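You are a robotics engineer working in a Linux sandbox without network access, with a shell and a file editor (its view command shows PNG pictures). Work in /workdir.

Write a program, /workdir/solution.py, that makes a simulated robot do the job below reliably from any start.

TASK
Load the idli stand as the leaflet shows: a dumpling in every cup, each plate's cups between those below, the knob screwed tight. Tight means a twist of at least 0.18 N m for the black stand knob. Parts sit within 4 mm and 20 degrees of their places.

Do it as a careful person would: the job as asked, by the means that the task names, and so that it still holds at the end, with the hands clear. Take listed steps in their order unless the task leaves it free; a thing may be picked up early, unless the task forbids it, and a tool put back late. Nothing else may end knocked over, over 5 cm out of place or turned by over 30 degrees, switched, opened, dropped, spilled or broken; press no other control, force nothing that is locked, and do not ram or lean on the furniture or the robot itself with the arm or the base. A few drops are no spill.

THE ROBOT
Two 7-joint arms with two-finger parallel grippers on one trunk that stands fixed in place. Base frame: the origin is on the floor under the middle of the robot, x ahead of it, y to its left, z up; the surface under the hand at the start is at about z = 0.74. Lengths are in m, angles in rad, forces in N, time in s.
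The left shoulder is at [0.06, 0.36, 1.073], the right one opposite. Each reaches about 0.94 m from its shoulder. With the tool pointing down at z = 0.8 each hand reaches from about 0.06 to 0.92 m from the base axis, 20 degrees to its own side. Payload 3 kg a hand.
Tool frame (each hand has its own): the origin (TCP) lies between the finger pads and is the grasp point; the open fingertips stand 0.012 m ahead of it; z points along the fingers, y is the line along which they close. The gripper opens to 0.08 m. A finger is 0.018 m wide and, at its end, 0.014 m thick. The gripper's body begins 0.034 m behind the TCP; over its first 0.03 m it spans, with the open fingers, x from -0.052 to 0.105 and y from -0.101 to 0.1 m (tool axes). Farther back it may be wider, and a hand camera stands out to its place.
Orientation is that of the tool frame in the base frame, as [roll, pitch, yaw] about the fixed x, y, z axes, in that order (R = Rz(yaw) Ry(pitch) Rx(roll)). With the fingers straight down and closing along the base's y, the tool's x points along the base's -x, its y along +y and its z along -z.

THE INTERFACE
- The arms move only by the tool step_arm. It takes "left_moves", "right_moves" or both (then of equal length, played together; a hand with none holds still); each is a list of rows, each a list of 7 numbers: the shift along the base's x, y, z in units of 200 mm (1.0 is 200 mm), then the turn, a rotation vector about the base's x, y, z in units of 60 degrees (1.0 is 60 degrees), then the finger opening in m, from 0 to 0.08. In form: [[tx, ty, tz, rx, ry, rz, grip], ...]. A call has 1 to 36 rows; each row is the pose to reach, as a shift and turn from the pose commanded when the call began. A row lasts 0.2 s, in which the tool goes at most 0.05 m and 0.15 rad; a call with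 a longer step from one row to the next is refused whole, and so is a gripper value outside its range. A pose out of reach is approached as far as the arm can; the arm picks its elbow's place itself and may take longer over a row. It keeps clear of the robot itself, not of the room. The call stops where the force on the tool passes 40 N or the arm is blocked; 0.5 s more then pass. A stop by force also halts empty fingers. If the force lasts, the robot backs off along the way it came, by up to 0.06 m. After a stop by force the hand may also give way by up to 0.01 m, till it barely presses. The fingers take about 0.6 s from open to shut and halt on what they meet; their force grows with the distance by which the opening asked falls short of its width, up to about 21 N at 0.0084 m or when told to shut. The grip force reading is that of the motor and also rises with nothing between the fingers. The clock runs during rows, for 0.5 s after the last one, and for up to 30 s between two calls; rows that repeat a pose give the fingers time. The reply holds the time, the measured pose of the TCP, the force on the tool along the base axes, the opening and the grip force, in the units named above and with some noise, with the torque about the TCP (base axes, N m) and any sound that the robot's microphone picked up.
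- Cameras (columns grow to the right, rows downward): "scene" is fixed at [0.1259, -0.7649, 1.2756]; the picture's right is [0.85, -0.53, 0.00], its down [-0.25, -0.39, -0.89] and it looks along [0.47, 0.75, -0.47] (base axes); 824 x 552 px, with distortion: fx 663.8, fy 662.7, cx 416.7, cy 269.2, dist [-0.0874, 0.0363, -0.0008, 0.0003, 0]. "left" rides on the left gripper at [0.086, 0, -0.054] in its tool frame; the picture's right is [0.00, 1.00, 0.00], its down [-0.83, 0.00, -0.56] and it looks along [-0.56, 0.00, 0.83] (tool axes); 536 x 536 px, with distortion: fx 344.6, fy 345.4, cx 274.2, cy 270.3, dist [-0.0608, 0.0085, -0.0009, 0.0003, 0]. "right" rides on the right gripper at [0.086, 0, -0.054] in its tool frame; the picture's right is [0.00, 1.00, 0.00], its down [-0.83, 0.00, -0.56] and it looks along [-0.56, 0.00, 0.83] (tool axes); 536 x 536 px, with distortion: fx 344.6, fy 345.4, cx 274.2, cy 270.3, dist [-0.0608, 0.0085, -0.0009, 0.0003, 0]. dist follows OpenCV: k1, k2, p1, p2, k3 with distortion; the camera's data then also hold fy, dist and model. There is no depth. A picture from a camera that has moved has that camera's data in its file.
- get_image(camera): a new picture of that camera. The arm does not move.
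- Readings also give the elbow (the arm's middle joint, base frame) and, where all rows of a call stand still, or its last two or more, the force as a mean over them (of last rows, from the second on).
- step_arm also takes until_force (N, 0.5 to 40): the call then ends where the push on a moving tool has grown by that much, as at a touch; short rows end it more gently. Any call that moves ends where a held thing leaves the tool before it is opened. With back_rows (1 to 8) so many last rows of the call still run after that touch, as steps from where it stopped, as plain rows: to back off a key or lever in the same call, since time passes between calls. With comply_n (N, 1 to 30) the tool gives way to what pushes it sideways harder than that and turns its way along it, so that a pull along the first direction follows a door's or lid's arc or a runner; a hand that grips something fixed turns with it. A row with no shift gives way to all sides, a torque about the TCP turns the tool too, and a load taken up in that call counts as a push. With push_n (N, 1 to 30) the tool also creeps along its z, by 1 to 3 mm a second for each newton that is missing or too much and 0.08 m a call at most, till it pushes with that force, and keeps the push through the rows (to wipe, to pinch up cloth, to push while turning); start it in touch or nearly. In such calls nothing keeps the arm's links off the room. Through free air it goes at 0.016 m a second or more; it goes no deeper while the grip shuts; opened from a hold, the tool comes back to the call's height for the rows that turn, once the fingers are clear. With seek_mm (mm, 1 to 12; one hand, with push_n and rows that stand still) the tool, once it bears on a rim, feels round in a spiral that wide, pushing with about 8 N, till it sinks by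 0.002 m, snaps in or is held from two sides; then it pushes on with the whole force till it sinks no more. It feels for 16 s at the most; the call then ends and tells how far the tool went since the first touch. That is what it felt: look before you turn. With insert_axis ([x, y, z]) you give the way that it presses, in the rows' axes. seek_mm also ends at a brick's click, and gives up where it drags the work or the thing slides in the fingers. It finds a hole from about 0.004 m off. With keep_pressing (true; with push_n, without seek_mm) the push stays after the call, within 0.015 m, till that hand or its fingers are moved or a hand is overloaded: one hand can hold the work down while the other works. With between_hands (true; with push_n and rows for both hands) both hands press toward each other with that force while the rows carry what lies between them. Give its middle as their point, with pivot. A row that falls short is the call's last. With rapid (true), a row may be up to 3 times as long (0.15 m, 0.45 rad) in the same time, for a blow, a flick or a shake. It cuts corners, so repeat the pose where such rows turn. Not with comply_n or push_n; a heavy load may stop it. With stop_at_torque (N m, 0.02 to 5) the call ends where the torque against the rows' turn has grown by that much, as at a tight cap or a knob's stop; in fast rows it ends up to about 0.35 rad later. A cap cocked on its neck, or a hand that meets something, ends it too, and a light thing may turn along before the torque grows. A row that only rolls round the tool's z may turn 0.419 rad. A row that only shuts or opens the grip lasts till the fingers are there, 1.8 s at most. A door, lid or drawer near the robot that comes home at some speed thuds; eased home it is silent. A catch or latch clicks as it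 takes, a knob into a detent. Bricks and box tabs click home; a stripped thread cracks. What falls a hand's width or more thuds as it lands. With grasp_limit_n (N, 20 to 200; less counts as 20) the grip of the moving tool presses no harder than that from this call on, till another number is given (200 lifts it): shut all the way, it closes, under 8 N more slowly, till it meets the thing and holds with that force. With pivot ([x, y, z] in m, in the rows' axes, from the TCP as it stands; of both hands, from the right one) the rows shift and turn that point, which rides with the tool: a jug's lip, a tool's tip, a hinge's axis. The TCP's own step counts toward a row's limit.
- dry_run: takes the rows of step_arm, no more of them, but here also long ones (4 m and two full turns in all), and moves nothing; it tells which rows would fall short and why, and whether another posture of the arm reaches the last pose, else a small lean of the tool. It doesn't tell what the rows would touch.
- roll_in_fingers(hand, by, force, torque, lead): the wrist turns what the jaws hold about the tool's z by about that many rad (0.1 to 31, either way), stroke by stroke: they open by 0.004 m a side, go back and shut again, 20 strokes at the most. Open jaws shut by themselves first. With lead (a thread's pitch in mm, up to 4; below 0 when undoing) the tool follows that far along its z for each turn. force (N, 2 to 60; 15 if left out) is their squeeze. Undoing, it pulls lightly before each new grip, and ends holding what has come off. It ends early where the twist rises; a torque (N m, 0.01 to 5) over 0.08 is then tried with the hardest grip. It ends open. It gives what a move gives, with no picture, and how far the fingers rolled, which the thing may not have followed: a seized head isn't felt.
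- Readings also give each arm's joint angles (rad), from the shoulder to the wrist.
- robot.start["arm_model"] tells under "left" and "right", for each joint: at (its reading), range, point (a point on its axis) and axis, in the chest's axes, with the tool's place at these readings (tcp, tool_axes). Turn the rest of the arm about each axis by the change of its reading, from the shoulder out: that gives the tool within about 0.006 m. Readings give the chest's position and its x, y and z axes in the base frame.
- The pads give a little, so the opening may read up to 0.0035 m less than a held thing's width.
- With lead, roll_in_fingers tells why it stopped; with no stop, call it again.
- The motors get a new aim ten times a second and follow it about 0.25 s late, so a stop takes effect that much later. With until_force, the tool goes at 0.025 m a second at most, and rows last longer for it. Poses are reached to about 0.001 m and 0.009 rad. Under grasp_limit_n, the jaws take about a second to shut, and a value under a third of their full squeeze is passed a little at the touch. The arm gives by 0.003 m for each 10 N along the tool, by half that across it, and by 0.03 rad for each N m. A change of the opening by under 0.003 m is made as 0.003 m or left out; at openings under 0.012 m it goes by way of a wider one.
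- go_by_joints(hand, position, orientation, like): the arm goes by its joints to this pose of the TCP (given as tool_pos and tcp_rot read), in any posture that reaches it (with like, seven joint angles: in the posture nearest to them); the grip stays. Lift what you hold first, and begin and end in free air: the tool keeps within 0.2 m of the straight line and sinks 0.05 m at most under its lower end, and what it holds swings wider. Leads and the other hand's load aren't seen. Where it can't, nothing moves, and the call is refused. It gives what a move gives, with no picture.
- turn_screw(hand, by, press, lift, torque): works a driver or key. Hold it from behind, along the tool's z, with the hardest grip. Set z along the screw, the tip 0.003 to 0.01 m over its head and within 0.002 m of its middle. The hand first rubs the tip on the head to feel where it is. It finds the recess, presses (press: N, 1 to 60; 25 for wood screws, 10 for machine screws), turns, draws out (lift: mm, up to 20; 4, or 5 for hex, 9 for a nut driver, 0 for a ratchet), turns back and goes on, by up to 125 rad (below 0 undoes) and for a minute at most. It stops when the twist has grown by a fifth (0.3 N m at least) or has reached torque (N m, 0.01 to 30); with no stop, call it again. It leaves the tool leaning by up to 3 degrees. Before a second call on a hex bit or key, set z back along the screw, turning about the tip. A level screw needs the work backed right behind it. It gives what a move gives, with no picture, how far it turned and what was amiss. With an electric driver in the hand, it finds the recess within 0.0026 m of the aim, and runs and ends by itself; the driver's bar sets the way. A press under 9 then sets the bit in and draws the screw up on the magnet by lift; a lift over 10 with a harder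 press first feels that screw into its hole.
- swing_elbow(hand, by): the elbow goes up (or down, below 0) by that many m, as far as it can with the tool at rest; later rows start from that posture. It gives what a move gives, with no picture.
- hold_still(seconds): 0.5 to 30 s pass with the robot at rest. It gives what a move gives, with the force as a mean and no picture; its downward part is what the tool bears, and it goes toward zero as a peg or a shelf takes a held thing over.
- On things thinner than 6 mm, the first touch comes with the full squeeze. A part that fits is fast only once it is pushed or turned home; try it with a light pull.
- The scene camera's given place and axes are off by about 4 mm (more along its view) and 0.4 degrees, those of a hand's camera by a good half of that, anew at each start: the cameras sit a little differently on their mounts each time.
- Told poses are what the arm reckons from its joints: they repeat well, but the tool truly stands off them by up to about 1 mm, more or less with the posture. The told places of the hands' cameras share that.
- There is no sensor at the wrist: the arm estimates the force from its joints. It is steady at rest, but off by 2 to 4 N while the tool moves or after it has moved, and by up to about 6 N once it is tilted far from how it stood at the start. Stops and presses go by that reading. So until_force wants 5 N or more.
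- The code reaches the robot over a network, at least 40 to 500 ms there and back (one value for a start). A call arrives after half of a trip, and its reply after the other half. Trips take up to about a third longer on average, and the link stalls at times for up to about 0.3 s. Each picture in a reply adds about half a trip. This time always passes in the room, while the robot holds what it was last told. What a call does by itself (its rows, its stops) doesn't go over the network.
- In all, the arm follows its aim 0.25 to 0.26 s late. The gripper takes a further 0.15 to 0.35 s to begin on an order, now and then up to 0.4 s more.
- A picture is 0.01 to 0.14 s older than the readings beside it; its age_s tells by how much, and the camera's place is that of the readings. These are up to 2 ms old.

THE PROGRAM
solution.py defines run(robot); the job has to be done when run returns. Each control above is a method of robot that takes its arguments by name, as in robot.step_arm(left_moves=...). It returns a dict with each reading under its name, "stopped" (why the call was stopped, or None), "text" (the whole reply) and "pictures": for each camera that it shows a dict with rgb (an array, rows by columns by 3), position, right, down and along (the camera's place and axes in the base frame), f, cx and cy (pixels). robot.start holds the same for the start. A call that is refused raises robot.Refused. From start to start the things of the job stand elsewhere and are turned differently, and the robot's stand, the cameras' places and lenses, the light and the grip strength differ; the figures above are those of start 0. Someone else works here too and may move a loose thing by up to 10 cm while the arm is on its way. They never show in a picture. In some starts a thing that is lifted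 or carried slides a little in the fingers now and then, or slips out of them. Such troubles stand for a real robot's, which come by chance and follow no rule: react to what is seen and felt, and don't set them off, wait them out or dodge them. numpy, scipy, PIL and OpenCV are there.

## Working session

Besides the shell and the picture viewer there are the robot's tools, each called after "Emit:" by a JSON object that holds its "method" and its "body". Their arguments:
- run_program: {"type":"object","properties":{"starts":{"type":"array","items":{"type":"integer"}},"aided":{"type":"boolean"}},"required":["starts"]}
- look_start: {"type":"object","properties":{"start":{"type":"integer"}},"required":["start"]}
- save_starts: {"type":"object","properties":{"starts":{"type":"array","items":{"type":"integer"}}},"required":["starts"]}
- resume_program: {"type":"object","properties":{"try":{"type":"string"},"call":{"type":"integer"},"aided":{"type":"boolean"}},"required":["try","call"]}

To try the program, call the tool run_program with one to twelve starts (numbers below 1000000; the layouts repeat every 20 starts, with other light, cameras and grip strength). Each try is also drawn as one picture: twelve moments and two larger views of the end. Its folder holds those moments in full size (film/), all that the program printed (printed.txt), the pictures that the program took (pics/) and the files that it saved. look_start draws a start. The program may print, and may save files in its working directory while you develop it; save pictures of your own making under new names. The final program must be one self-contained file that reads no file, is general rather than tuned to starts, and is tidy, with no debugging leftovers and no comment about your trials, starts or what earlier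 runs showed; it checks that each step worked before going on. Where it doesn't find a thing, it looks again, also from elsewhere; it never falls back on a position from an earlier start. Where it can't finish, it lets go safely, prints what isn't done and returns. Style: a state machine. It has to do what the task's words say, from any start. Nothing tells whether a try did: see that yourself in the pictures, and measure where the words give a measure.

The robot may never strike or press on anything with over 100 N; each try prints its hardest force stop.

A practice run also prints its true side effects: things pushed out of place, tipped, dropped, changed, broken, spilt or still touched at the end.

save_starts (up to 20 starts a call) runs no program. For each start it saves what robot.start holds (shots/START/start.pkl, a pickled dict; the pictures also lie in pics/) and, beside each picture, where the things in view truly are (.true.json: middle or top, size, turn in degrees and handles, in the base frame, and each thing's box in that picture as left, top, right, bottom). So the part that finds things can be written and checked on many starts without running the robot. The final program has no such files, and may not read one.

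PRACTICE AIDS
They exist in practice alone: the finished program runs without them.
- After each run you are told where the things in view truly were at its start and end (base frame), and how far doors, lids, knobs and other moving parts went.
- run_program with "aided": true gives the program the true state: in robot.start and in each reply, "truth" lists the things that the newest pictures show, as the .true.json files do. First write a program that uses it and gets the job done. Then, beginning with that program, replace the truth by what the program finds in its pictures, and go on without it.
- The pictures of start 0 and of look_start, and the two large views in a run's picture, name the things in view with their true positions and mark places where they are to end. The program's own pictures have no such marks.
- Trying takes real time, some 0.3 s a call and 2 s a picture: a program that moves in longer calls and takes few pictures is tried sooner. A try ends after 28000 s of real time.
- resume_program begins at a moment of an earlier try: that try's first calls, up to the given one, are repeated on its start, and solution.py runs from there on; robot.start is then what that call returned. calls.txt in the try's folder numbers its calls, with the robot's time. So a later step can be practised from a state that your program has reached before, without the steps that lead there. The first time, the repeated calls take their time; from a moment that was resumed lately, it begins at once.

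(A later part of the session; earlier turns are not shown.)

Emit:
{"method": "run_program", "body": {"starts": [50,51,52,53,54,55,56,57,58,59,64,67]}}

```text
start 50: the program ran to its end; ended at 2001 s after 847 calls; force stops 0; side effects: none; picture: runs/055_start50/film.png
truly, at the start (base frame, m): idli stand middle [0.586, 0.02, 0.826], turned -100.0 degrees; idli plate middle [0.476, 0.382, 0.756], turned -90.0 degrees; rice dumpling middle [0.528, 0.254, 0.761], turned -90.0 degrees; rice dumpling middle [0.603, 0.254, 0.761], turned -40.0 degrees; rice dumpling middle [0.678, 0.253, 0.761], turned 10.0 degrees; steel spacer middle [0.438, 0.253, 0.754], turned -90.0 degrees; idli plate middle [0.47, -0.336, 0.756], turned -75.0 degrees; rice dumpling middle [0.522, -0.209, 0.761], turned -70.0 degrees; rice dumpling middle [0.597, -0.209, 0.761], turned -20.0 degrees; rice dumpling middle [0.672, -0.209, 0.761], turned 30.0 degrees; steel spacer middle [0.432, -0.207, 0.754], turned -90.0 degrees; idli plate middle [0.65, 0.381, 0.756], turned -60.0 degrees; rice dumpling middle [0.527, 0.184, 0.761], turned -50.0 degrees; rice dumpling middle [0.602, 0.184, 0.761], turned 0.0 degrees; rice dumpling middle [0.677, 0.183, 0.761], turned 50.0 degrees; steel spacer middle [0.455, 0.214, 0.754], turned -116.0 degrees
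truly, at the end (base frame, m): idli stand middle [0.587, 0.023, 0.826], turned -100.0 degrees; idli plate middle [0.588, 0.217, 0.77], turned -133.0 degrees; rice dumpling middle [0.541, 0.267, 0.762], turned -86.0 degrees; rice dumpling middle [0.632, 0.252, 0.762], turned -51.0 degrees; rice dumpling middle [0.678, 0.253, 0.761], turned 10.0 degrees; steel spacer middle [0.587, 0.024, 0.872], turned 178.0 degrees; idli plate middle [0.586, 0.023, 0.85], turned -90.0 degrees; rice dumpling middle [0.564, 0.061, 0.857], turned -1.0 degrees; rice dumpling middle [0.63, 0.024, 0.857], turned -54.0 degrees; rice dumpling middle [0.565, -0.014, 0.857], turned -135.0 degrees; idli plate middle [0.587, 0.023, 0.77], turned -90.0 degrees; rice dumpling middle [0.566, -0.015, 0.777], turned -100.0 degrees; rice dumpling middle [0.631, 0.023, 0.777], turned 2.0 degrees; rice dumpling middle [0.543, 0.025, 0.817], turned -100.0 degrees; idli plate middle [0.587, 0.024, 0.81], turned -30.0 degrees; rice dumpling middle [0.565, 0.062, 0.777], turned 70.0 degrees
sight: the left arm stopped: stopped in row 6 (left hand): the held thing left the tool; the commanded pose is now the measured one
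approach: the spacer is not where it was
approach: the spacer is not where it was
approach: the plate is not where it was
grip: the fingers met something on the way down to the spacer
approach: no plate is seen where it can be gripped
approach: no plate is seen where it can be gripped
grip: the fingers met something on the way down to the plate
approach: no plate is seen where it can be gripped
approach: no plate is seen where it can be gripped
approach: no plate is seen where it can be gripped
approach: the plate is not where it was
approach: no plate is seen where it can be gripped
approach: the plate is not where it was
approach: no plate is seen where it can be gripped
grip: the fingers met something on the way down to the plate
approach: no plate is seen where it can be gripped
approach: no plate is seen where it can be gripped
approach: no plate is seen where it can be gripped
approach: no plate is seen where it can be gripped
approach: no plate is seen where it can be gripped
Not done: the stand holds 3 of 4 plates, 9 of 12 dumplings and 3 of 3 spacers; the knob is not tight.

start 51: the program ran to its end; ended at 1501 s after 658 calls; force stops 0; side effects: none; picture: runs/055_start51/film.png
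truly, at the start (base frame, m): idli stand middle [0.496, 0.063, 0.826], turned -74.0 degrees; idli plate middle [0.423, 0.421, 0.756], turned -88.0 degrees; rice dumpling middle [0.48, 0.297, 0.761], turned -88.0 degrees; rice dumpling middle [0.555, 0.3, 0.761], turned -38.0 degrees; rice dumpling middle [0.63, 0.303, 0.761], turned 12.0 degrees; steel spacer middle [0.39, 0.291, 0.754], turned -88.0 degrees; idli plate middle [0.42, -0.286, 0.756], turned -75.0 degrees; rice dumpling middle [0.472, -0.159, 0.761], turned -70.0 degrees; rice dumpling middle [0.547, -0.159, 0.761], turned -20.0 degrees; rice dumpling middle [0.622, -0.159, 0.761], turned 30.0 degrees; steel spacer middle [0.382, -0.157, 0.754], turned -90.0 degrees; idli plate middle [0.596, 0.429, 0.756], turned -58.0 degrees; rice dumpling middle [0.483, 0.227, 0.761], turned -48.0 degrees; rice dumpling middle [0.558, 0.23, 0.761], turned 2.0 degrees; rice dumpling middle [0.633, 0.233, 0.761], turned 52.0 degrees; steel spacer middle [0.384, 0.142, 0.75], turned -18.0 degrees
truly, at the end (base frame, m): idli stand middle [0.497, 0.063, 0.826], turned -77.0 degrees; idli plate middle [0.497, 0.063, 0.77], turned -94.0 degrees; rice dumpling middle [0.516, 0.024, 0.897], turned -75.0 degrees; rice dumpling middle [0.454, 0.068, 0.897], turned -21.0 degrees; idli plate middle [0.497, 0.063, 0.81], turned -30.0 degrees; rice dumpling middle [0.476, 0.102, 0.857], turned -8.0 degrees; rice dumpling middle [0.474, 0.025, 0.857], turned 165.0 degrees; rice dumpling middle [0.522, 0.099, 0.897], turned 53.0 degrees; idli plate middle [0.497, 0.063, 0.85], turned -91.0 degrees; idli plate middle [0.497, 0.063, 0.89], turned -36.0 degrees; rice dumpling middle [0.476, 0.102, 0.777], turned 66.0 degrees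; black stand knob middle [0.497, 0.063, 0.916], turned 178.0 degrees; red tray middle [0.513, 0.351, 0.746], turned -88.0 degrees
approach: the plate is not where it was
approach: the dumpling is not where it was

start 52: the program ran to its end; ended at 1131 s after 595 calls; force stops 0; side effects: none; picture: runs/055_start52/film.png
truly, at the start (base frame, m): idli stand middle [0.472, 0.02, 0.826], turned -86.0 degrees; idli plate middle [0.374, 0.362, 0.756], turned -89.0 degrees; rice dumpling middle [0.428, 0.236, 0.761], turned -89.0 degrees; rice dumpling middle [0.503, 0.237, 0.761], turned -39.0 degrees; rice dumpling middle [0.578, 0.238, 0.761], turned 11.0 degrees; steel spacer middle [0.338, 0.232, 0.754], turned -89.0 degrees; idli plate middle [0.367, -0.342, 0.756], turned -78.0 degrees; rice dumpling middle [0.425, -0.217, 0.761], turned -73.0 degrees; rice dumpling middle [0.5, -0.221, 0.761], turned -23.0 degrees; rice dumpling middle [0.575, -0.224, 0.761], turned 27.0 degrees; steel spacer middle [0.335, -0.211, 0.754], turned -93.0 degrees; idli plate middle [0.548, 0.364, 0.756], turned -59.0 degrees; rice dumpling middle [0.429, 0.166, 0.761], turned -49.0 degrees; rice dumpling middle [0.499, 0.155, 0.761], turned 122.0 degrees; rice dumpling middle [0.579, 0.168, 0.761], turned 51.0 degrees; steel spacer middle [0.361, 0.141, 0.754], turned -71.0 degrees
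truly, at the end (base frame, m): idli stand middle [0.476, 0.023, 0.826], turned -88.0 degrees; idli plate middle [0.476, 0.022, 0.81], turned -153.0 degrees; rice dumpling middle [0.451, -0.013, 0.857], turned -172.0 degrees; rice dumpling middle [0.518, 0.02, 0.857], turned -52.0 degrees; rice dumpling middle [0.456, 0.062, 0.857], turned 171.0 degrees; idli plate middle [0.476, 0.022, 0.89], turned -34.0 degrees; rice dumpling middle [0.436, 0.025, 0.897], turned -55.0 degrees; rice dumpling middle [0.5, 0.057, 0.897], turned 1.0 degrees; rice dumpling middle [0.495, -0.017, 0.897], turned 102.0 degrees; steel spacer middle [0.476, 0.023, 0.872], turned -96.0 degrees; idli plate middle [0.476, 0.023, 0.77], turned -92.0 degrees; rice dumpling middle [0.519, 0.022, 0.777], turned 128.0 degrees; rice dumpling middle [0.454, 0.06, 0.777], turned -123.0 degrees; idli plate middle [0.475, 0.023, 0.85], turned -94.0 degrees; rice dumpling middle [0.499, 0.059, 0.817], turned 13.0 degrees; rice dumpling middle [0.496, -0.016, 0.817], turned 31.0 degrees

start 53: the program ran to its end; ended at 1429 s after 669 calls; force stops 0; side effects: none; picture: runs/055_start53/film.png
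truly, at the start (base frame, m): idli stand middle [0.509, 0.074, 0.826], turned -97.0 degrees; idli plate middle [0.416, 0.432, 0.756], turned -89.0 degrees; rice dumpling middle [0.469, 0.306, 0.761], turned -89.0 degrees; rice dumpling middle [0.544, 0.307, 0.761], turned -39.0 degrees; rice dumpling middle [0.619, 0.307, 0.761], turned 11.0 degrees; steel spacer middle [0.379, 0.303, 0.754], turned -89.0 degrees; idli plate middle [0.429, -0.29, 0.756], turned -75.0 degrees; rice dumpling middle [0.481, -0.163, 0.761], turned -70.0 degrees; rice dumpling middle [0.556, -0.163, 0.761], turned -20.0 degrees; rice dumpling middle [0.631, -0.162, 0.761], turned 30.0 degrees; steel spacer middle [0.391, -0.162, 0.754], turned -90.0 degrees; idli plate middle [0.59, 0.434, 0.756], turned -59.0 degrees; rice dumpling middle [0.47, 0.236, 0.761], turned -49.0 degrees; rice dumpling middle [0.545, 0.237, 0.761], turned 1.0 degrees; rice dumpling middle [0.631, 0.242, 0.761], turned -104.0 degrees; steel spacer middle [0.386, 0.106, 0.75], turned -154.0 degrees
truly, at the end (base frame, m): idli stand middle [0.512, 0.074, 0.826], turned -104.0 degrees; idli plate middle [0.511, 0.075, 0.77], turned -98.0 degrees; rice dumpling middle [0.483, 0.04, 0.857], turned -140.0 degrees; rice dumpling middle [0.526, 0.034, 0.897], turned -30.0 degrees; idli plate middle [0.512, 0.074, 0.81], turned -39.0 degrees; rice dumpling middle [0.497, 0.115, 0.857], turned -16.0 degrees; rice dumpling middle [0.54, 0.108, 0.897], turned -10.0 degrees; rice dumpling middle [0.471, 0.084, 0.897], turned 45.0 degrees; idli plate middle [0.511, 0.074, 0.85], turned -100.0 degrees; rice dumpling middle [0.469, 0.082, 0.817], turned 127.0 degrees; idli plate middle [0.512, 0.075, 0.89], turned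 -41.0 degrees; rice dumpling middle [0.495, 0.115, 0.777], turned 10.0 degrees; black stand knob middle [0.512, 0.074, 0.916], turned 58.0 degrees; red tray middle [0.504, 0.359, 0.746], turned -89.0 degrees
tighten: the knob is not tight yet

start 54: the program ran to its end; ended at 1163 s after 590 calls; force stops 0; side effects: none; picture: runs/055_start54/film.png
truly, at the start (base frame, m): idli stand middle [0.466, 0.062, 0.826], turned -66.0 degrees; idli plate middle [0.357, 0.434, 0.756], turned -91.0 degrees; rice dumpling middle [0.408, 0.307, 0.761], turned -91.0 degrees; rice dumpling middle [0.483, 0.306, 0.761], turned -41.0 degrees; rice dumpling middle [0.558, 0.305, 0.761], turned 9.0 degrees; steel spacer middle [0.318, 0.306, 0.754], turned -91.0 degrees; idli plate middle [0.376, -0.278, 0.756], turned -76.0 degrees; rice dumpling middle [0.43, -0.152, 0.761], turned -71.0 degrees; rice dumpling middle [0.505, -0.153, 0.761], turned -21.0 degrees; rice dumpling middle [0.58, -0.154, 0.761], turned 29.0 degrees; steel spacer middle [0.34, -0.148, 0.754], turned -91.0 degrees; idli plate middle [0.531, 0.432, 0.756], turned -61.0 degrees; rice dumpling middle [0.418, 0.227, 0.761], turned -88.0 degrees; rice dumpling middle [0.482, 0.236, 0.761], turned -1.0 degrees; rice dumpling middle [0.557, 0.235, 0.761], turned 49.0 degrees; steel spacer middle [0.359, 0.21, 0.754], turned 25.0 degrees
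truly, at the end (base frame, m): idli stand middle [0.465, 0.065, 0.826], turned -70.0 degrees; idli plate middle [0.465, 0.066, 0.89], turned -155.0 degrees; rice dumpling middle [0.483, 0.026, 0.897], turned -120.0 degrees; rice dumpling middle [0.422, 0.07, 0.897], turned -82.0 degrees; rice dumpling middle [0.49, 0.102, 0.897], turned 35.0 degrees; idli plate middle [0.464, 0.065, 0.77], turned -94.0 degrees; rice dumpling middle [0.44, 0.029, 0.857], turned -140.0 degrees; idli plate middle [0.464, 0.065, 0.85], turned -95.0 degrees; rice dumpling middle [0.484, 0.026, 0.817], turned -79.0 degrees; rice dumpling middle [0.423, 0.068, 0.817], turned -79.0 degrees; idli plate middle [0.465, 0.065, 0.81], turned -34.0 degrees; rice dumpling middle [0.441, 0.028, 0.777], turned 126.0 degrees; black stand knob middle [0.465, 0.065, 0.916], turned 62.0 degrees; red tray middle [0.443, 0.359, 0.746], turned -91.0 degrees

start 55: the program ran to its end; ended at 2426 s after 693 calls; force stops 0; side effects: none; picture: runs/055_start55/film.png
truly, at the start (base frame, m): idli stand middle [0.573, 0.075, 0.826], turned -77.0 degrees; idli plate middle [0.473, 0.411, 0.756], turned -90.0 degrees; rice dumpling middle [0.525, 0.284, 0.761], turned -90.0 degrees; rice dumpling middle [0.6, 0.284, 0.761], turned -40.0 degrees; rice dumpling middle [0.675, 0.284, 0.761], turned 10.0 degrees; steel spacer middle [0.435, 0.281, 0.754], turned -90.0 degrees; idli plate middle [0.473, -0.283, 0.756], turned -72.0 degrees; rice dumpling middle [0.519, -0.153, 0.761], turned -67.0 degrees; rice dumpling middle [0.594, -0.15, 0.761], turned -17.0 degrees; rice dumpling middle [0.668, -0.146, 0.761], turned 33.0 degrees; steel spacer middle [0.429, -0.156, 0.754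], turned -87.0 degrees; idli plate middle [0.647, 0.411, 0.756], turned -60.0 degrees; rice dumpling middle [0.525, 0.214, 0.761], turned -50.0 degrees; rice dumpling middle [0.6, 0.214, 0.761], turned 0.0 degrees; rice dumpling middle [0.675, 0.214, 0.761], turned 50.0 degrees; steel spacer middle [0.689, 0.12, 0.75], turned 82.0 degrees
truly, at the end (base frame, m): idli stand middle [0.572, 0.074, 0.826], turned -77.0 degrees; idli plate middle [0.572, 0.074, 0.81], turned -30.0 degrees; rice dumpling middle [0.525, 0.284, 0.761], turned -90.0 degrees; rice dumpling middle [0.6, 0.284, 0.761], turned -40.0 degrees; rice dumpling middle [0.675, 0.284, 0.761], turned 10.0 degrees; steel spacer middle [0.447, 0.282, 0.752], turned -98.0 degrees; idli plate middle [0.473, -0.283, 0.756], turned -72.0 degrees; rice dumpling middle [0.519, -0.153, 0.761], turned -67.0 degrees; rice dumpling middle [0.594, -0.15, 0.761], turned -17.0 degrees; rice dumpling middle [0.668, -0.146, 0.761], turned 33.0 degrees; steel spacer middle [0.429, -0.156, 0.754], turned -87.0 degrees; idli plate middle [0.572, 0.074, 0.77], turned -90.0 degrees; rice dumpling middle [0.594, 0.036, 0.817], turned 155.0 degrees; idli plate middle [0.647, -0.274, 0.756], turned -42.0 degrees; rice dumpling middle [0.528, 0.074, 0.817], turned 74.0 degrees; rice dumpling middle [0.551, 0.112, 0.777], turned 74.0 degrees
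grip: the left arm stopped: stopped in row 1 (left hand): the held thing left the tool; the commanded pose is now the measured one
grip: the left arm stopped: stopped in row 6 (left hand): the held thing left the tool; the commanded pose is now the measured one
approach: no toppled spacer is seen where it can be gripped
approach: no toppled spacer is seen where it can be gripped
approach: no toppled spacer is seen where it can be gripped
approach: no toppled spacer is seen where it can be gripped
approach: no toppled spacer is seen where it can be gripped
approach: no toppled spacer is seen where it can be gripped
approach: no toppled spacer is seen where it can be gripped
approach: no toppled spacer is seen where it can be gripped
approach: no toppled spacer is seen where it can be gripped
approach: no toppled spacer is seen where it can be gripped
approach: no toppled spacer is seen where it can be gripped
approach: no toppled spacer is seen where it can be gripped
approach: no toppled spacer is seen where it can be gripped
approach: no toppled spacer is seen where it can be gripped
approach: no toppled spacer is seen where it can be gripped
approach: no toppled spacer is seen where it can be gripped
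approach: no toppled spacer is seen where it can be gripped
approach: no toppled spacer is seen where it can be gripped
approach: no toppled spacer is seen where it can be gripped
Not done: the stand holds 2 of 4 plates, 6 of 12 dumplings and 1 of 3 spacers; the knob is not tight.

start 56: the program ran to its end; ended at 1225 s after 633 calls; force stops 0; side effects: none; picture: runs/055_start56/film.png
truly, at the start (base frame, m): idli stand middle [0.513, 0.015, 0.826], turned -83.0 degrees; idli plate middle [0.395, 0.379, 0.756], turned -89.0 degrees; rice dumpling middle [0.449, 0.252, 0.761], turned -89.0 degrees; rice dumpling middle [0.524, 0.253, 0.761], turned -39.0 degrees; rice dumpling middle [0.599, 0.254, 0.761], turned 11.0 degrees; steel spacer middle [0.359, 0.249, 0.754], turned -89.0 degrees; idli plate middle [0.426, -0.325, 0.756], turned -77.0 degrees; rice dumpling middle [0.481, -0.199, 0.761], turned -72.0 degrees; rice dumpling middle [0.556, -0.202, 0.761], turned -22.0 degrees; rice dumpling middle [0.631, -0.204, 0.761], turned 28.0 degrees; steel spacer middle [0.392, -0.195, 0.754], turned -92.0 degrees; idli plate middle [0.569, 0.381, 0.756], turned -59.0 degrees; rice dumpling middle [0.45, 0.182, 0.761], turned -49.0 degrees; rice dumpling middle [0.525, 0.183, 0.761], turned 1.0 degrees; rice dumpling middle [0.61, 0.182, 0.761], turned 31.0 degrees; steel spacer middle [0.396, 0.15, 0.754], turned 33.0 degrees
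truly, at the end (base frame, m): idli stand middle [0.512, 0.018, 0.826], turned -91.0 degrees; idli plate middle [0.512, 0.018, 0.89], turned -52.0 degrees; rice dumpling middle [0.471, 0.033, 0.897], turned -126.0 degrees; rice dumpling middle [0.518, -0.025, 0.897], turned -72.0 degrees; rice dumpling middle [0.546, 0.044, 0.897], turned 19.0 degrees; idli plate middle [0.512, 0.017, 0.77], turned -110.0 degrees; rice dumpling middle [0.478, -0.01, 0.857], turned -155.0 degrees; idli plate middle [0.512, 0.018, 0.81], turned -50.0 degrees; rice dumpling middle [0.519, -0.025, 0.817], turned -65.0 degrees; rice dumpling middle [0.48, -0.011, 0.777], turned -59.0 degrees; rice dumpling middle [0.472, 0.033, 0.817], turned -125.0 degrees; idli plate middle [0.512, 0.018, 0.85], turned 9.0 degrees; black stand knob middle [0.512, 0.018, 0.916], turned -155.0 degrees; red tray middle [0.483, 0.306, 0.746], turned -89.0 degrees; red tray middle [0.515, -0.253, 0.746], turned -92.0 degrees
approach: the dumpling is not where it was

start 57: the program ran to its end; ended at 1245 s after 618 calls; force stops 0; side effects: none; picture: runs/055_start57/film.png
truly, at the start (base frame, m): idli stand middle [0.538, -0.037, 0.826], turned -103.0 degrees; idli plate middle [0.481, 0.33, 0.756], turned -90.0 degrees; rice dumpling middle [0.533, 0.203, 0.761], turned -90.0 degrees; rice dumpling middle [0.608, 0.202, 0.761], turned -40.0 degrees; rice dumpling middle [0.683, 0.202, 0.761], turned 10.0 degrees; steel spacer middle [0.443, 0.201, 0.754], turned -90.0 degrees; idli plate middle [0.472, -0.385, 0.756], turned -73.0 degrees; rice dumpling middle [0.52, -0.257, 0.761], turned -68.0 degrees; rice dumpling middle [0.595, -0.255, 0.761], turned -18.0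 degrees; rice dumpling middle [0.67, -0.252, 0.761], turned 32.0 degrees; steel spacer middle [0.43, -0.258, 0.754], turned -88.0 degrees; idli plate middle [0.655, 0.329, 0.756], turned -60.0 degrees; rice dumpling middle [0.532, 0.133, 0.761], turned -50.0 degrees; rice dumpling middle [0.607, 0.132, 0.761], turned 0.0 degrees; rice dumpling middle [0.682, 0.132, 0.761], turned 50.0 degrees; steel spacer middle [0.638, -0.028, 0.75], turned 179.0 degrees
truly, at the end (base frame, m): idli stand middle [0.538, -0.036, 0.826], turned -105.0 degrees; idli plate middle [0.538, -0.036, 0.77], turned -93.0 degrees; rice dumpling middle [0.557, -0.076, 0.897], turned -119.0 degrees; rice dumpling middle [0.496, -0.033, 0.897], turned -66.0 degrees; rice dumpling middle [0.563, 0.0, 0.897], turned -71.0 degrees; idli plate middle [0.538, -0.037, 0.81], turned -34.0 degrees; rice dumpling middle [0.582, -0.039, 0.857], turned -57.0 degrees; rice dumpling middle [0.519, 0.004, 0.857], turned 59.0 degrees; idli plate middle [0.538, -0.036, 0.89], turned 85.0 degrees; idli plate middle [0.538, -0.036, 0.85], turned -94.0 degrees; black stand knob middle [0.538, -0.036, 0.916], turned -140.0 degrees; red tray middle [0.557, -0.309, 0.746], turned -88.0 degrees
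approach: the left arm stopped: the pose was not reached

start 58: the program ran to its end; ended at 1187 s after 608 calls; force stops 0; side effects: none; picture: runs/055_start58/film.png
truly, at the start (base frame, m): idli stand middle [0.576, 0.038, 0.826], turned -87.0 degrees; idli plate middle [0.478, 0.422, 0.756], turned -93.0 degrees; rice dumpling middle [0.524, 0.293, 0.761], turned -93.0 degrees; rice dumpling middle [0.599, 0.289, 0.761], turned -43.0 degrees; rice dumpling middle [0.674, 0.286, 0.761], turned 7.0 degrees; steel spacer middle [0.434, 0.295, 0.754], turned -93.0 degrees; idli plate middle [0.47, -0.286, 0.756], turned -75.0 degrees; rice dumpling middle [0.522, -0.159, 0.761], turned -70.0 degrees; rice dumpling middle [0.597, -0.159, 0.761], turned -20.0 degrees; rice dumpling middle [0.672, -0.159, 0.761], turned 30.0 degrees; steel spacer middle [0.432, -0.157, 0.754], turned -90.0 degrees; idli plate middle [0.652, 0.414, 0.756], turned -63.0 degrees; rice dumpling middle [0.521, 0.223, 0.761], turned -53.0 degrees; rice dumpling middle [0.615, 0.201, 0.761], turned -15.0 degrees; rice dumpling middle [0.684, 0.211, 0.761], turned -84.0 degrees; steel spacer middle [0.448, 0.197, 0.754], turned -129.0 degrees
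truly, at the end (base frame, m): idli plate middle [0.577, 0.036, 0.89], turned -35.0 degrees; rice dumpling middle [0.596, -0.003, 0.897], turned -117.0 degrees; rice dumpling middle [0.534, 0.041, 0.897], turned -80.0 degrees; rice dumpling middle [0.602, 0.072, 0.897], turned 36.0 degrees; idli plate middle [0.578, 0.037, 0.81], turned -34.0 degrees; rice dumpling middle [0.559, 0.077, 0.857], turned -10.0 degrees; rice dumpling middle [0.552, 0.001, 0.857], turned -138.0 degrees; idli plate middle [0.577, 0.037, 0.85], turned -95.0 degrees; idli plate middle [0.577, 0.036, 0.77], turned -93.0 degrees; black stand knob middle [0.577, 0.037, 0.916], turned -128.0 degrees; red tray middle [0.561, 0.344, 0.746], turned -93.0 degrees

start 59: the program ran to its end; ended at 1307 s after 636 calls; force stops 0; side effects: none; picture: runs/055_start59/film.png
truly, at the start (base frame, m): idli stand middle [0.436, 0.042, 0.826], turned -90.0 degrees; idli plate middle [0.357, 0.427, 0.756], turned -86.0 degrees; rice dumpling middle [0.417, 0.303, 0.761], turned -86.0 degrees; rice dumpling middle [0.492, 0.308, 0.761], turned -36.0 degrees; rice dumpling middle [0.567, 0.313, 0.761], turned 14.0 degrees; steel spacer middle [0.328, 0.295, 0.754], turned -86.0 degrees; idli plate middle [0.381, -0.287, 0.756], turned -75.0 degrees; rice dumpling middle [0.433, -0.16, 0.761], turned -70.0 degrees; rice dumpling middle [0.508, -0.16, 0.761], turned -20.0 degrees; rice dumpling middle [0.583, -0.159, 0.761], turned 30.0 degrees; steel spacer middle [0.343, -0.159, 0.754], turned -90.0 degrees; idli plate middle [0.531, 0.438, 0.756], turned -56.0 degrees; rice dumpling middle [0.422, 0.233, 0.761], turned -46.0 degrees; rice dumpling middle [0.497, 0.238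, 0.761], turned 4.0 degrees; rice dumpling middle [0.571, 0.243, 0.761], turned 54.0 degrees; steel spacer middle [0.585, 0.146, 0.75], turned 109.0 degrees
truly, at the end (base frame, m): idli stand middle [0.435, 0.042, 0.826], turned -92.0 degrees; idli plate middle [0.435, 0.042, 0.85], turned -92.0 degrees; rice dumpling middle [0.454, 0.003, 0.897], turned -119.0 degrees; rice dumpling middle [0.394, 0.043, 0.897], turned -76.0 degrees; rice dumpling middle [0.458, 0.078, 0.897], turned -78.0 degrees; idli plate middle [0.435, 0.042, 0.77], turned -91.0 degrees; rice dumpling middle [0.414, 0.081, 0.857], turned 102.0 degrees; idli plate middle [0.435, 0.042, 0.89], turned -33.0 degrees; rice dumpling middle [0.411, 0.005, 0.857], turned -18.0 degrees; idli plate middle [0.436, 0.041, 0.81], turned -32.0 degrees; rice dumpling middle [0.414, 0.079, 0.777], turned 68.0 degrees; black stand knob middle [0.435, 0.042, 0.916], turned -136.0 degrees; red tray middle [0.449, 0.358, 0.746], turned -86.0 degrees
approach: the spacer is not where it was

start 64: the program ran to its end; ended at 1372 s after 635 calls; force stops 0; side effects: none; picture: runs/055_start64/film.png
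truly, at the start (base frame, m): idli stand middle [0.485, 0.162, 0.826], turned -93.0 degrees; idli plate middle [0.37, 0.526, 0.756], turned -90.0 degrees; rice dumpling middle [0.422, 0.399, 0.761], turned -90.0 degrees; rice dumpling middle [0.497, 0.399, 0.761], turned -40.0 degrees; rice dumpling middle [0.572, 0.399, 0.761], turned 10.0 degrees; steel spacer middle [0.332, 0.397, 0.754], turned -90.0 degrees; idli plate middle [0.368, -0.18, 0.756], turned -73.0 degrees; rice dumpling middle [0.417, -0.052, 0.761], turned -68.0 degrees; rice dumpling middle [0.492, -0.05, 0.761], turned -18.0 degrees; rice dumpling middle [0.567, -0.048, 0.761], turned 32.0 degrees; steel spacer middle [0.327, -0.052, 0.754], turned -88.0 degrees; idli plate middle [0.544, 0.526, 0.756], turned -60.0 degrees; rice dumpling middle [0.422, 0.329, 0.761], turned -50.0 degrees; rice dumpling middle [0.497, 0.329, 0.761], turned 0.0 degrees; rice dumpling middle [0.572, 0.329, 0.761], turned 50.0 degrees; steel spacer middle [0.383, 0.256, 0.75], turned 165.0 degrees
truly, at the end (base frame, m): idli stand middle [0.486, 0.161, 0.826], turned -96.0 degrees; idli plate middle [0.487, 0.161, 0.89], turned -155.0 degrees; rice dumpling middle [0.443, 0.165, 0.897], turned -131.0 degrees; rice dumpling middle [0.505, 0.122, 0.897], turned -80.0 degrees; rice dumpling middle [0.511, 0.197, 0.897], turned 28.0 degrees; steel spacer middle [0.486, 0.161, 0.832], turned -108.0 degrees; idli plate middle [0.487, 0.161, 0.81], turned -33.0 degrees; rice dumpling middle [0.529, 0.157, 0.857], turned -129.0 degrees; rice dumpling middle [0.467, 0.199, 0.857], turned 51.0 degrees; rice dumpling middle [0.461, 0.124, 0.857], turned -153.0 degrees; steel spacer middle [0.486, 0.161, 0.872],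 turned -92.0 degrees; idli plate middle [0.486, 0.161, 0.85], turned -94.0 degrees; rice dumpling middle [0.51, 0.198, 0.817], turned 11.0 degrees; rice dumpling middle [0.506, 0.122, 0.817], turned -78.0 degrees; rice dumpling middle [0.443, 0.163, 0.817], turned 34.0 degrees; steel spacer middle [0.487, 0.161, 0.792], turned 164.0 degrees

start 67: the program ran to its end; ended at 1206 s after 641 calls; force stops 0; side effects: none; picture: runs/055_start67/film.png
truly, at the start (base frame, m): idli stand middle [0.492, 0.068, 0.826], turned -100.0 degrees; idli plate middle [0.434, 0.435, 0.756], turned -92.0 degrees; rice dumpling middle [0.482, 0.306, 0.761], turned -92.0 degrees; rice dumpling middle [0.557, 0.304, 0.761], turned -42.0 degrees; rice dumpling middle [0.632, 0.302, 0.761], turned 8.0 degrees; steel spacer middle [0.392, 0.307, 0.754], turned -92.0 degrees; idli plate middle [0.423, -0.302, 0.756], turned -69.0 degrees; rice dumpling middle [0.461, -0.17, 0.761], turned -64.0 degrees; rice dumpling middle [0.536, -0.162, 0.761], turned -14.0 degrees; rice dumpling middle [0.61, -0.155, 0.761], turned 36.0 degrees; steel spacer middle [0.371, -0.178, 0.754], turned -84.0 degrees; idli plate middle [0.608, 0.43, 0.756], turned -62.0 degrees; rice dumpling middle [0.48, 0.236, 0.761], turned -52.0 degrees; rice dumpling middle [0.555, 0.234, 0.761], turned -2.0 degrees; rice dumpling middle [0.63, 0.232, 0.761], turned 48.0 degrees; steel spacer middle [0.623, 0.145, 0.75], turned -19.0 degrees
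truly, at the end (base frame, m): idli stand middle [0.493, 0.067, 0.826], turned -101.0 degrees; idli plate middle [0.493, 0.067, 0.77], turned -92.0 degrees; rice dumpling middle [0.47, 0.03, 0.857], turned -133.0 degrees; rice dumpling middle [0.513, 0.029, 0.897], turned -22.0 degrees; idli plate middle [0.493, 0.067, 0.89], turned -33.0 degrees; rice dumpling middle [0.516, 0.103, 0.897], turned -93.0 degrees; rice dumpling middle [0.473, 0.105, 0.857], turned 43.0 degrees; rice dumpling middle [0.451, 0.07, 0.897], turned 53.0 degrees; idli plate middle [0.493, 0.067, 0.85], turned -92.0 degrees; idli plate middle [0.493, 0.067, 0.81], turned -32.0 degrees; black stand knob middle [0.493, 0.067, 0.916], turned -2.0 degrees; red tray middle [0.518, 0.358, 0.746], turned -92.0 degrees
grip: the right arm stopped: stopped in row 1 (right hand): the held thing left the tool; the commanded pose is now the measured one
```

```bash
cd /workdir; python tmp/sum.py 055 2>&1 | grep -v "no toppled\|no plate is\|dumpling gaps\|held 0" | cut -c1-330
```

```text
== 055_start50 cpu 771
 plate yaws [-0.1, -0.2, 0.2]
 pokes 6
 wedge refusals 0 ['  13 calib left [-0.577 0.193 -8.72 -1.52 -0.742 -0.574] 0.7437 True', '  27 calib right [-1.61 -0.882 -5.36 3.08 1.56 -0.907] 0.7434 True']
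    178   ! sight step_arm stopped in row 6 (left hand): the held thing left the tool; the commanded pose is now the measured one [] [([-0.9, 3.5, -2.3], 0.0, 16.5, 0.9674)]
    178 TROUBLE sight: the left arm stopped: stopped in row 6 (left hand): the held thing left the tool; the commanded pose is now the measured one
    304 TROUBLE approach: the spacer is not where it was
    327 TROUBLE approach: the spacer is not where it was
    369 TROUBLE approach: the plate is not where it was
    501 TROUBLE grip: the fingers met something on the way down to the spacer
    584 TROUBLE grip: the fingers met something on the way down to the plate
    664 TROUBLE approach: the plate is not where it was
    705 TROUBLE approach: the plate is not where it was
    750 TROUBLE grip: the fingers met something on the way down to the plate
== 055_start51 cpu 296
 plate yaws [0.2, 5.6, 4.5, 1.1]
 pokes 8
 wedge refusals 1 ['  13 calib left [1.69 1.28 -2.48 0.46 -1.79 0.22] 0.7433 True', '  27 calib right [-0.406 0.291 -1.53 -0.14 2.65 0.182] 0.7436 True', ' 589 reach True [-0.394 -0.463]']
 twist n 25 mean8 [0.09, 0.12, 0.12, 0.16, 0.23] 0.2694 z 930.7 929.0
    187 TROUBLE approach: the plate is not where it was
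    517 TROUBLE approach: the dumpling is not where it was
== 055_start52 cpu 230
 plate yaws [-0.1, -0.7, -0.9, -1.2]
 pokes 8
 wedge refusals 0 ['  13 calib left [-3.15 2.94 0.472 1.67 2.35 0.89] 0.7434 True', '  27 calib right [1.66 -1.34 -2.08 -1.77 1.18 -0.687] 0.7441 True', ' 537 reach True [0.253 -0.837]']
 twist n 15 mean8 [0.12, 0.19] 0.2552 z 931.0 930.5
== 055_start53 cpu 258
 plate yaws [-0.0, -0.7, -1.4, -2.0]
 pokes 8
 wedge refusals 0 ['  13 calib left [2.72 -0.963 -3.87 -2.14 -1.82 -0.438] 0.7432 True', '  27 calib right [5.06 0.949 -0.401 1.02 -1.55 -0.774] 0.7439 True', ' 528 reach True [-0.0794 -0.95]', ' 620 reach True [-0.797 0.153]']
 twist n 36 mean8 [0.03, 0.05, 0.08, 0.13, 0.15, 0.18, 0.26, 0.29] 0.2937 z 930.8 928.8
    596 TROUBLE tighten: the knob is not tight yet
== 055_start54 cpu 231
 plate yaws [-0.1, -0.1, -0.5, -0.6]
 pokes 8
 wedge refusals 0 ['  13 calib left [0.305 0.175 -6.14 2.3 -2.61 0.663] 0.7439 True', '  27 calib right [-0.671 0.956 -1.27 1.27 -1.9 -3.01] 0.7438 True', ' 525 reach True [0.365 -1.09]']
 twist n 22 mean8 [0.09, 0.13, 0.12, 0.19] 0.2797 z 929.9 930.0
== 055_start55 cpu 1562
 plate yaws [-0.4, -0.1]
 pokes 3
 wedge refusals 0 ['  13 calib left [0.184 1.59 -4.02 1.43 -1.51 -1.09] 0.7438 True', '  27 calib right [3.53 -1.37 -0.802 -1.15 -3.46 -0.041] 0.7439 True']
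     82   ! grip step_arm stopped in row 1 (left hand): the held thing left the tool; the commanded pose is now the measured one [] [([1.4, 1.0, 3.8], 0.0359, 2.1, 0.7682)]
     82 TROUBLE grip: the left arm stopped: stopped in row 1 (left hand): the held thing left the tool; the commanded pose is now the measured one
    322   ! grip step_arm stopped in row 6 (left hand): the held thing left the tool; the commanded pose is now the measured one [] [([-0.5, -0.8, 3.8], 0.0, 15.8, 0.9032)]
    322 TROUBLE grip: the left arm stopped: stopped in row 6 (left hand): the held thing left the tool; the commanded pose is now the measured one
== 055_start56 cpu 262
 plate yaws [-11.1, -10.6, -11.4, -10.8]
 pokes 8
 wedge refusals 0 ['  13 calib left [-1.4 1.09 -2.49 -2.69 0.349 0.822] 0.743 True', '  27 calib right [1.27 0.537 5.42 2.47 -1.39 0.584] 0.7438 True', ' 560 reach True [0.0867 -1.1]']
 twist n 30 mean8 [0.02, 0.05, 0.11, 0.16, 0.18, 0.23] 0.2658 z 930.9 927.9
    311 TROUBLE approach: the dumpling is not where it was
== 055_start57 cpu 290
 plate yaws [-0.2, -0.7, -1.4, -0.5]
 pokes 8
 wedge refusals 0 ['  13 calib left [-1.53 2.14 -1.87 -0.797 -4.05 -0.537] 0.744 True', '  27 calib right [2.14 -1.11 0.44 -0.316 -2.01 -2.25] 0.7433 True', ' 552 reach True [-0.503 -0.768]']
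 twist n 23 mean8 [0.11, 0.13, 0.18, 0.2] 0.2236 z 930.4 929.1
    150   ! approach step_arm None ['left hand out of reach, approached as far as the arm can: row 23 (row 23: the arm is stretched; short by 0.003 m and 0.122 rad)'] [([0.9, -0.7, -0.1], 0.0322, 0.1, 0.
    151   ! approach step_arm None ['left hand out of reach, approached as far as the arm can: row 1 (row 1: the arm is stretched; short by 0.003 m and 0.07 rad)'] [([-1.2, -1.4, 0.1], 0.0322, 0.2, 0.966
    151 TROUBLE approach: the left arm stopped: the pose was not reached
== 055_start58 cpu 232
 plate yaws [-0.1, -1.1, -1.7, -2.0]
 pokes 8
 wedge refusals 1 ['  13 calib left [-1.94 1.5 -7.63 -1.89 -2.83 -0.421] 0.7444 True', '  27 calib right [1.2 -0.492 -5.78 2.3 -1.81 0.802] 0.7436 True', ' 547 reach True [0.159 0.601]']
 twist n 18 mean8 [0.08, 0.17, 0.23] 0.2537 z 930.6 929.1
== 055_start59 cpu 267
 plate yaws [0.5, 0.6, 0.5, 1.0]
 pokes 8
 wedge refusals 1 ['  13 calib left [1.46 0.41 -6.08 -1.42 0.609 -0.585] 0.7442 True', '  27 calib right [0.733 2.31 -0.31 0.561 -3.24 0.313] 0.7435 True', ' 573 reach True [-0.656 0.429]']
 twist n 20 mean8 [0.02, 0.02, 0.09, 0.24] 0.2432 z 931.5 931.3
    293 TROUBLE approach: the spacer is not where it was
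== 055_start64 cpu 245
 plate yaws [-0.1, -0.1, -0.1, -0.6]
 pokes 8
 wedge refusals 0 ['  14 calib left [1.42 0.148 -5.41 0.487 1.49 -0.313] 0.7439 True', '  28 calib right [1.18 3.89 1.89 -1.94 -2.18 -1.49] 0.7431 True', ' 195 reach True [0.449 -0.543]', ' 207 reach True [-0.441 0.263]', ' 457 reach True [0.46 -0.15]', ' 569 reach True [0.154 -0.674]']
 twist n 22 mean8 [0.13, 0.18, 0.17, 0.2] 0.2535 z 930.3 929.2
== 055_start67 cpu 267
 plate yaws [-0.2, -0.5, -0.2, -0.5]
 pokes 8
 wedge refusals 0 ['  13 calib left [-2.03 -0.412 1.4 0.364 -2.63 0.95] 0.7435 True', '  27 calib right [0.655 -0.245 -2.24 0.022 3.6 1.14] 0.7434 True', ' 310 reach True [0.0281 -0.053]', ' 579 reach True [0.289 -0.965]']
 twist n 19 mean8 [0.05, 0.14, 0.22] 0.257 z 930.5 928.4
    452   ! grip step_arm stopped in row 1 (right hand): the held thing left the tool; the commanded pose is now the measured one [] [([0.8, 2.5, 2.9], 0.03, 7.6, 0.7681)]
    452 TROUBLE grip: the right arm stopped: stopped in row 1 (right hand): the held thing left the tool; the commanded pose is now the measured one
```

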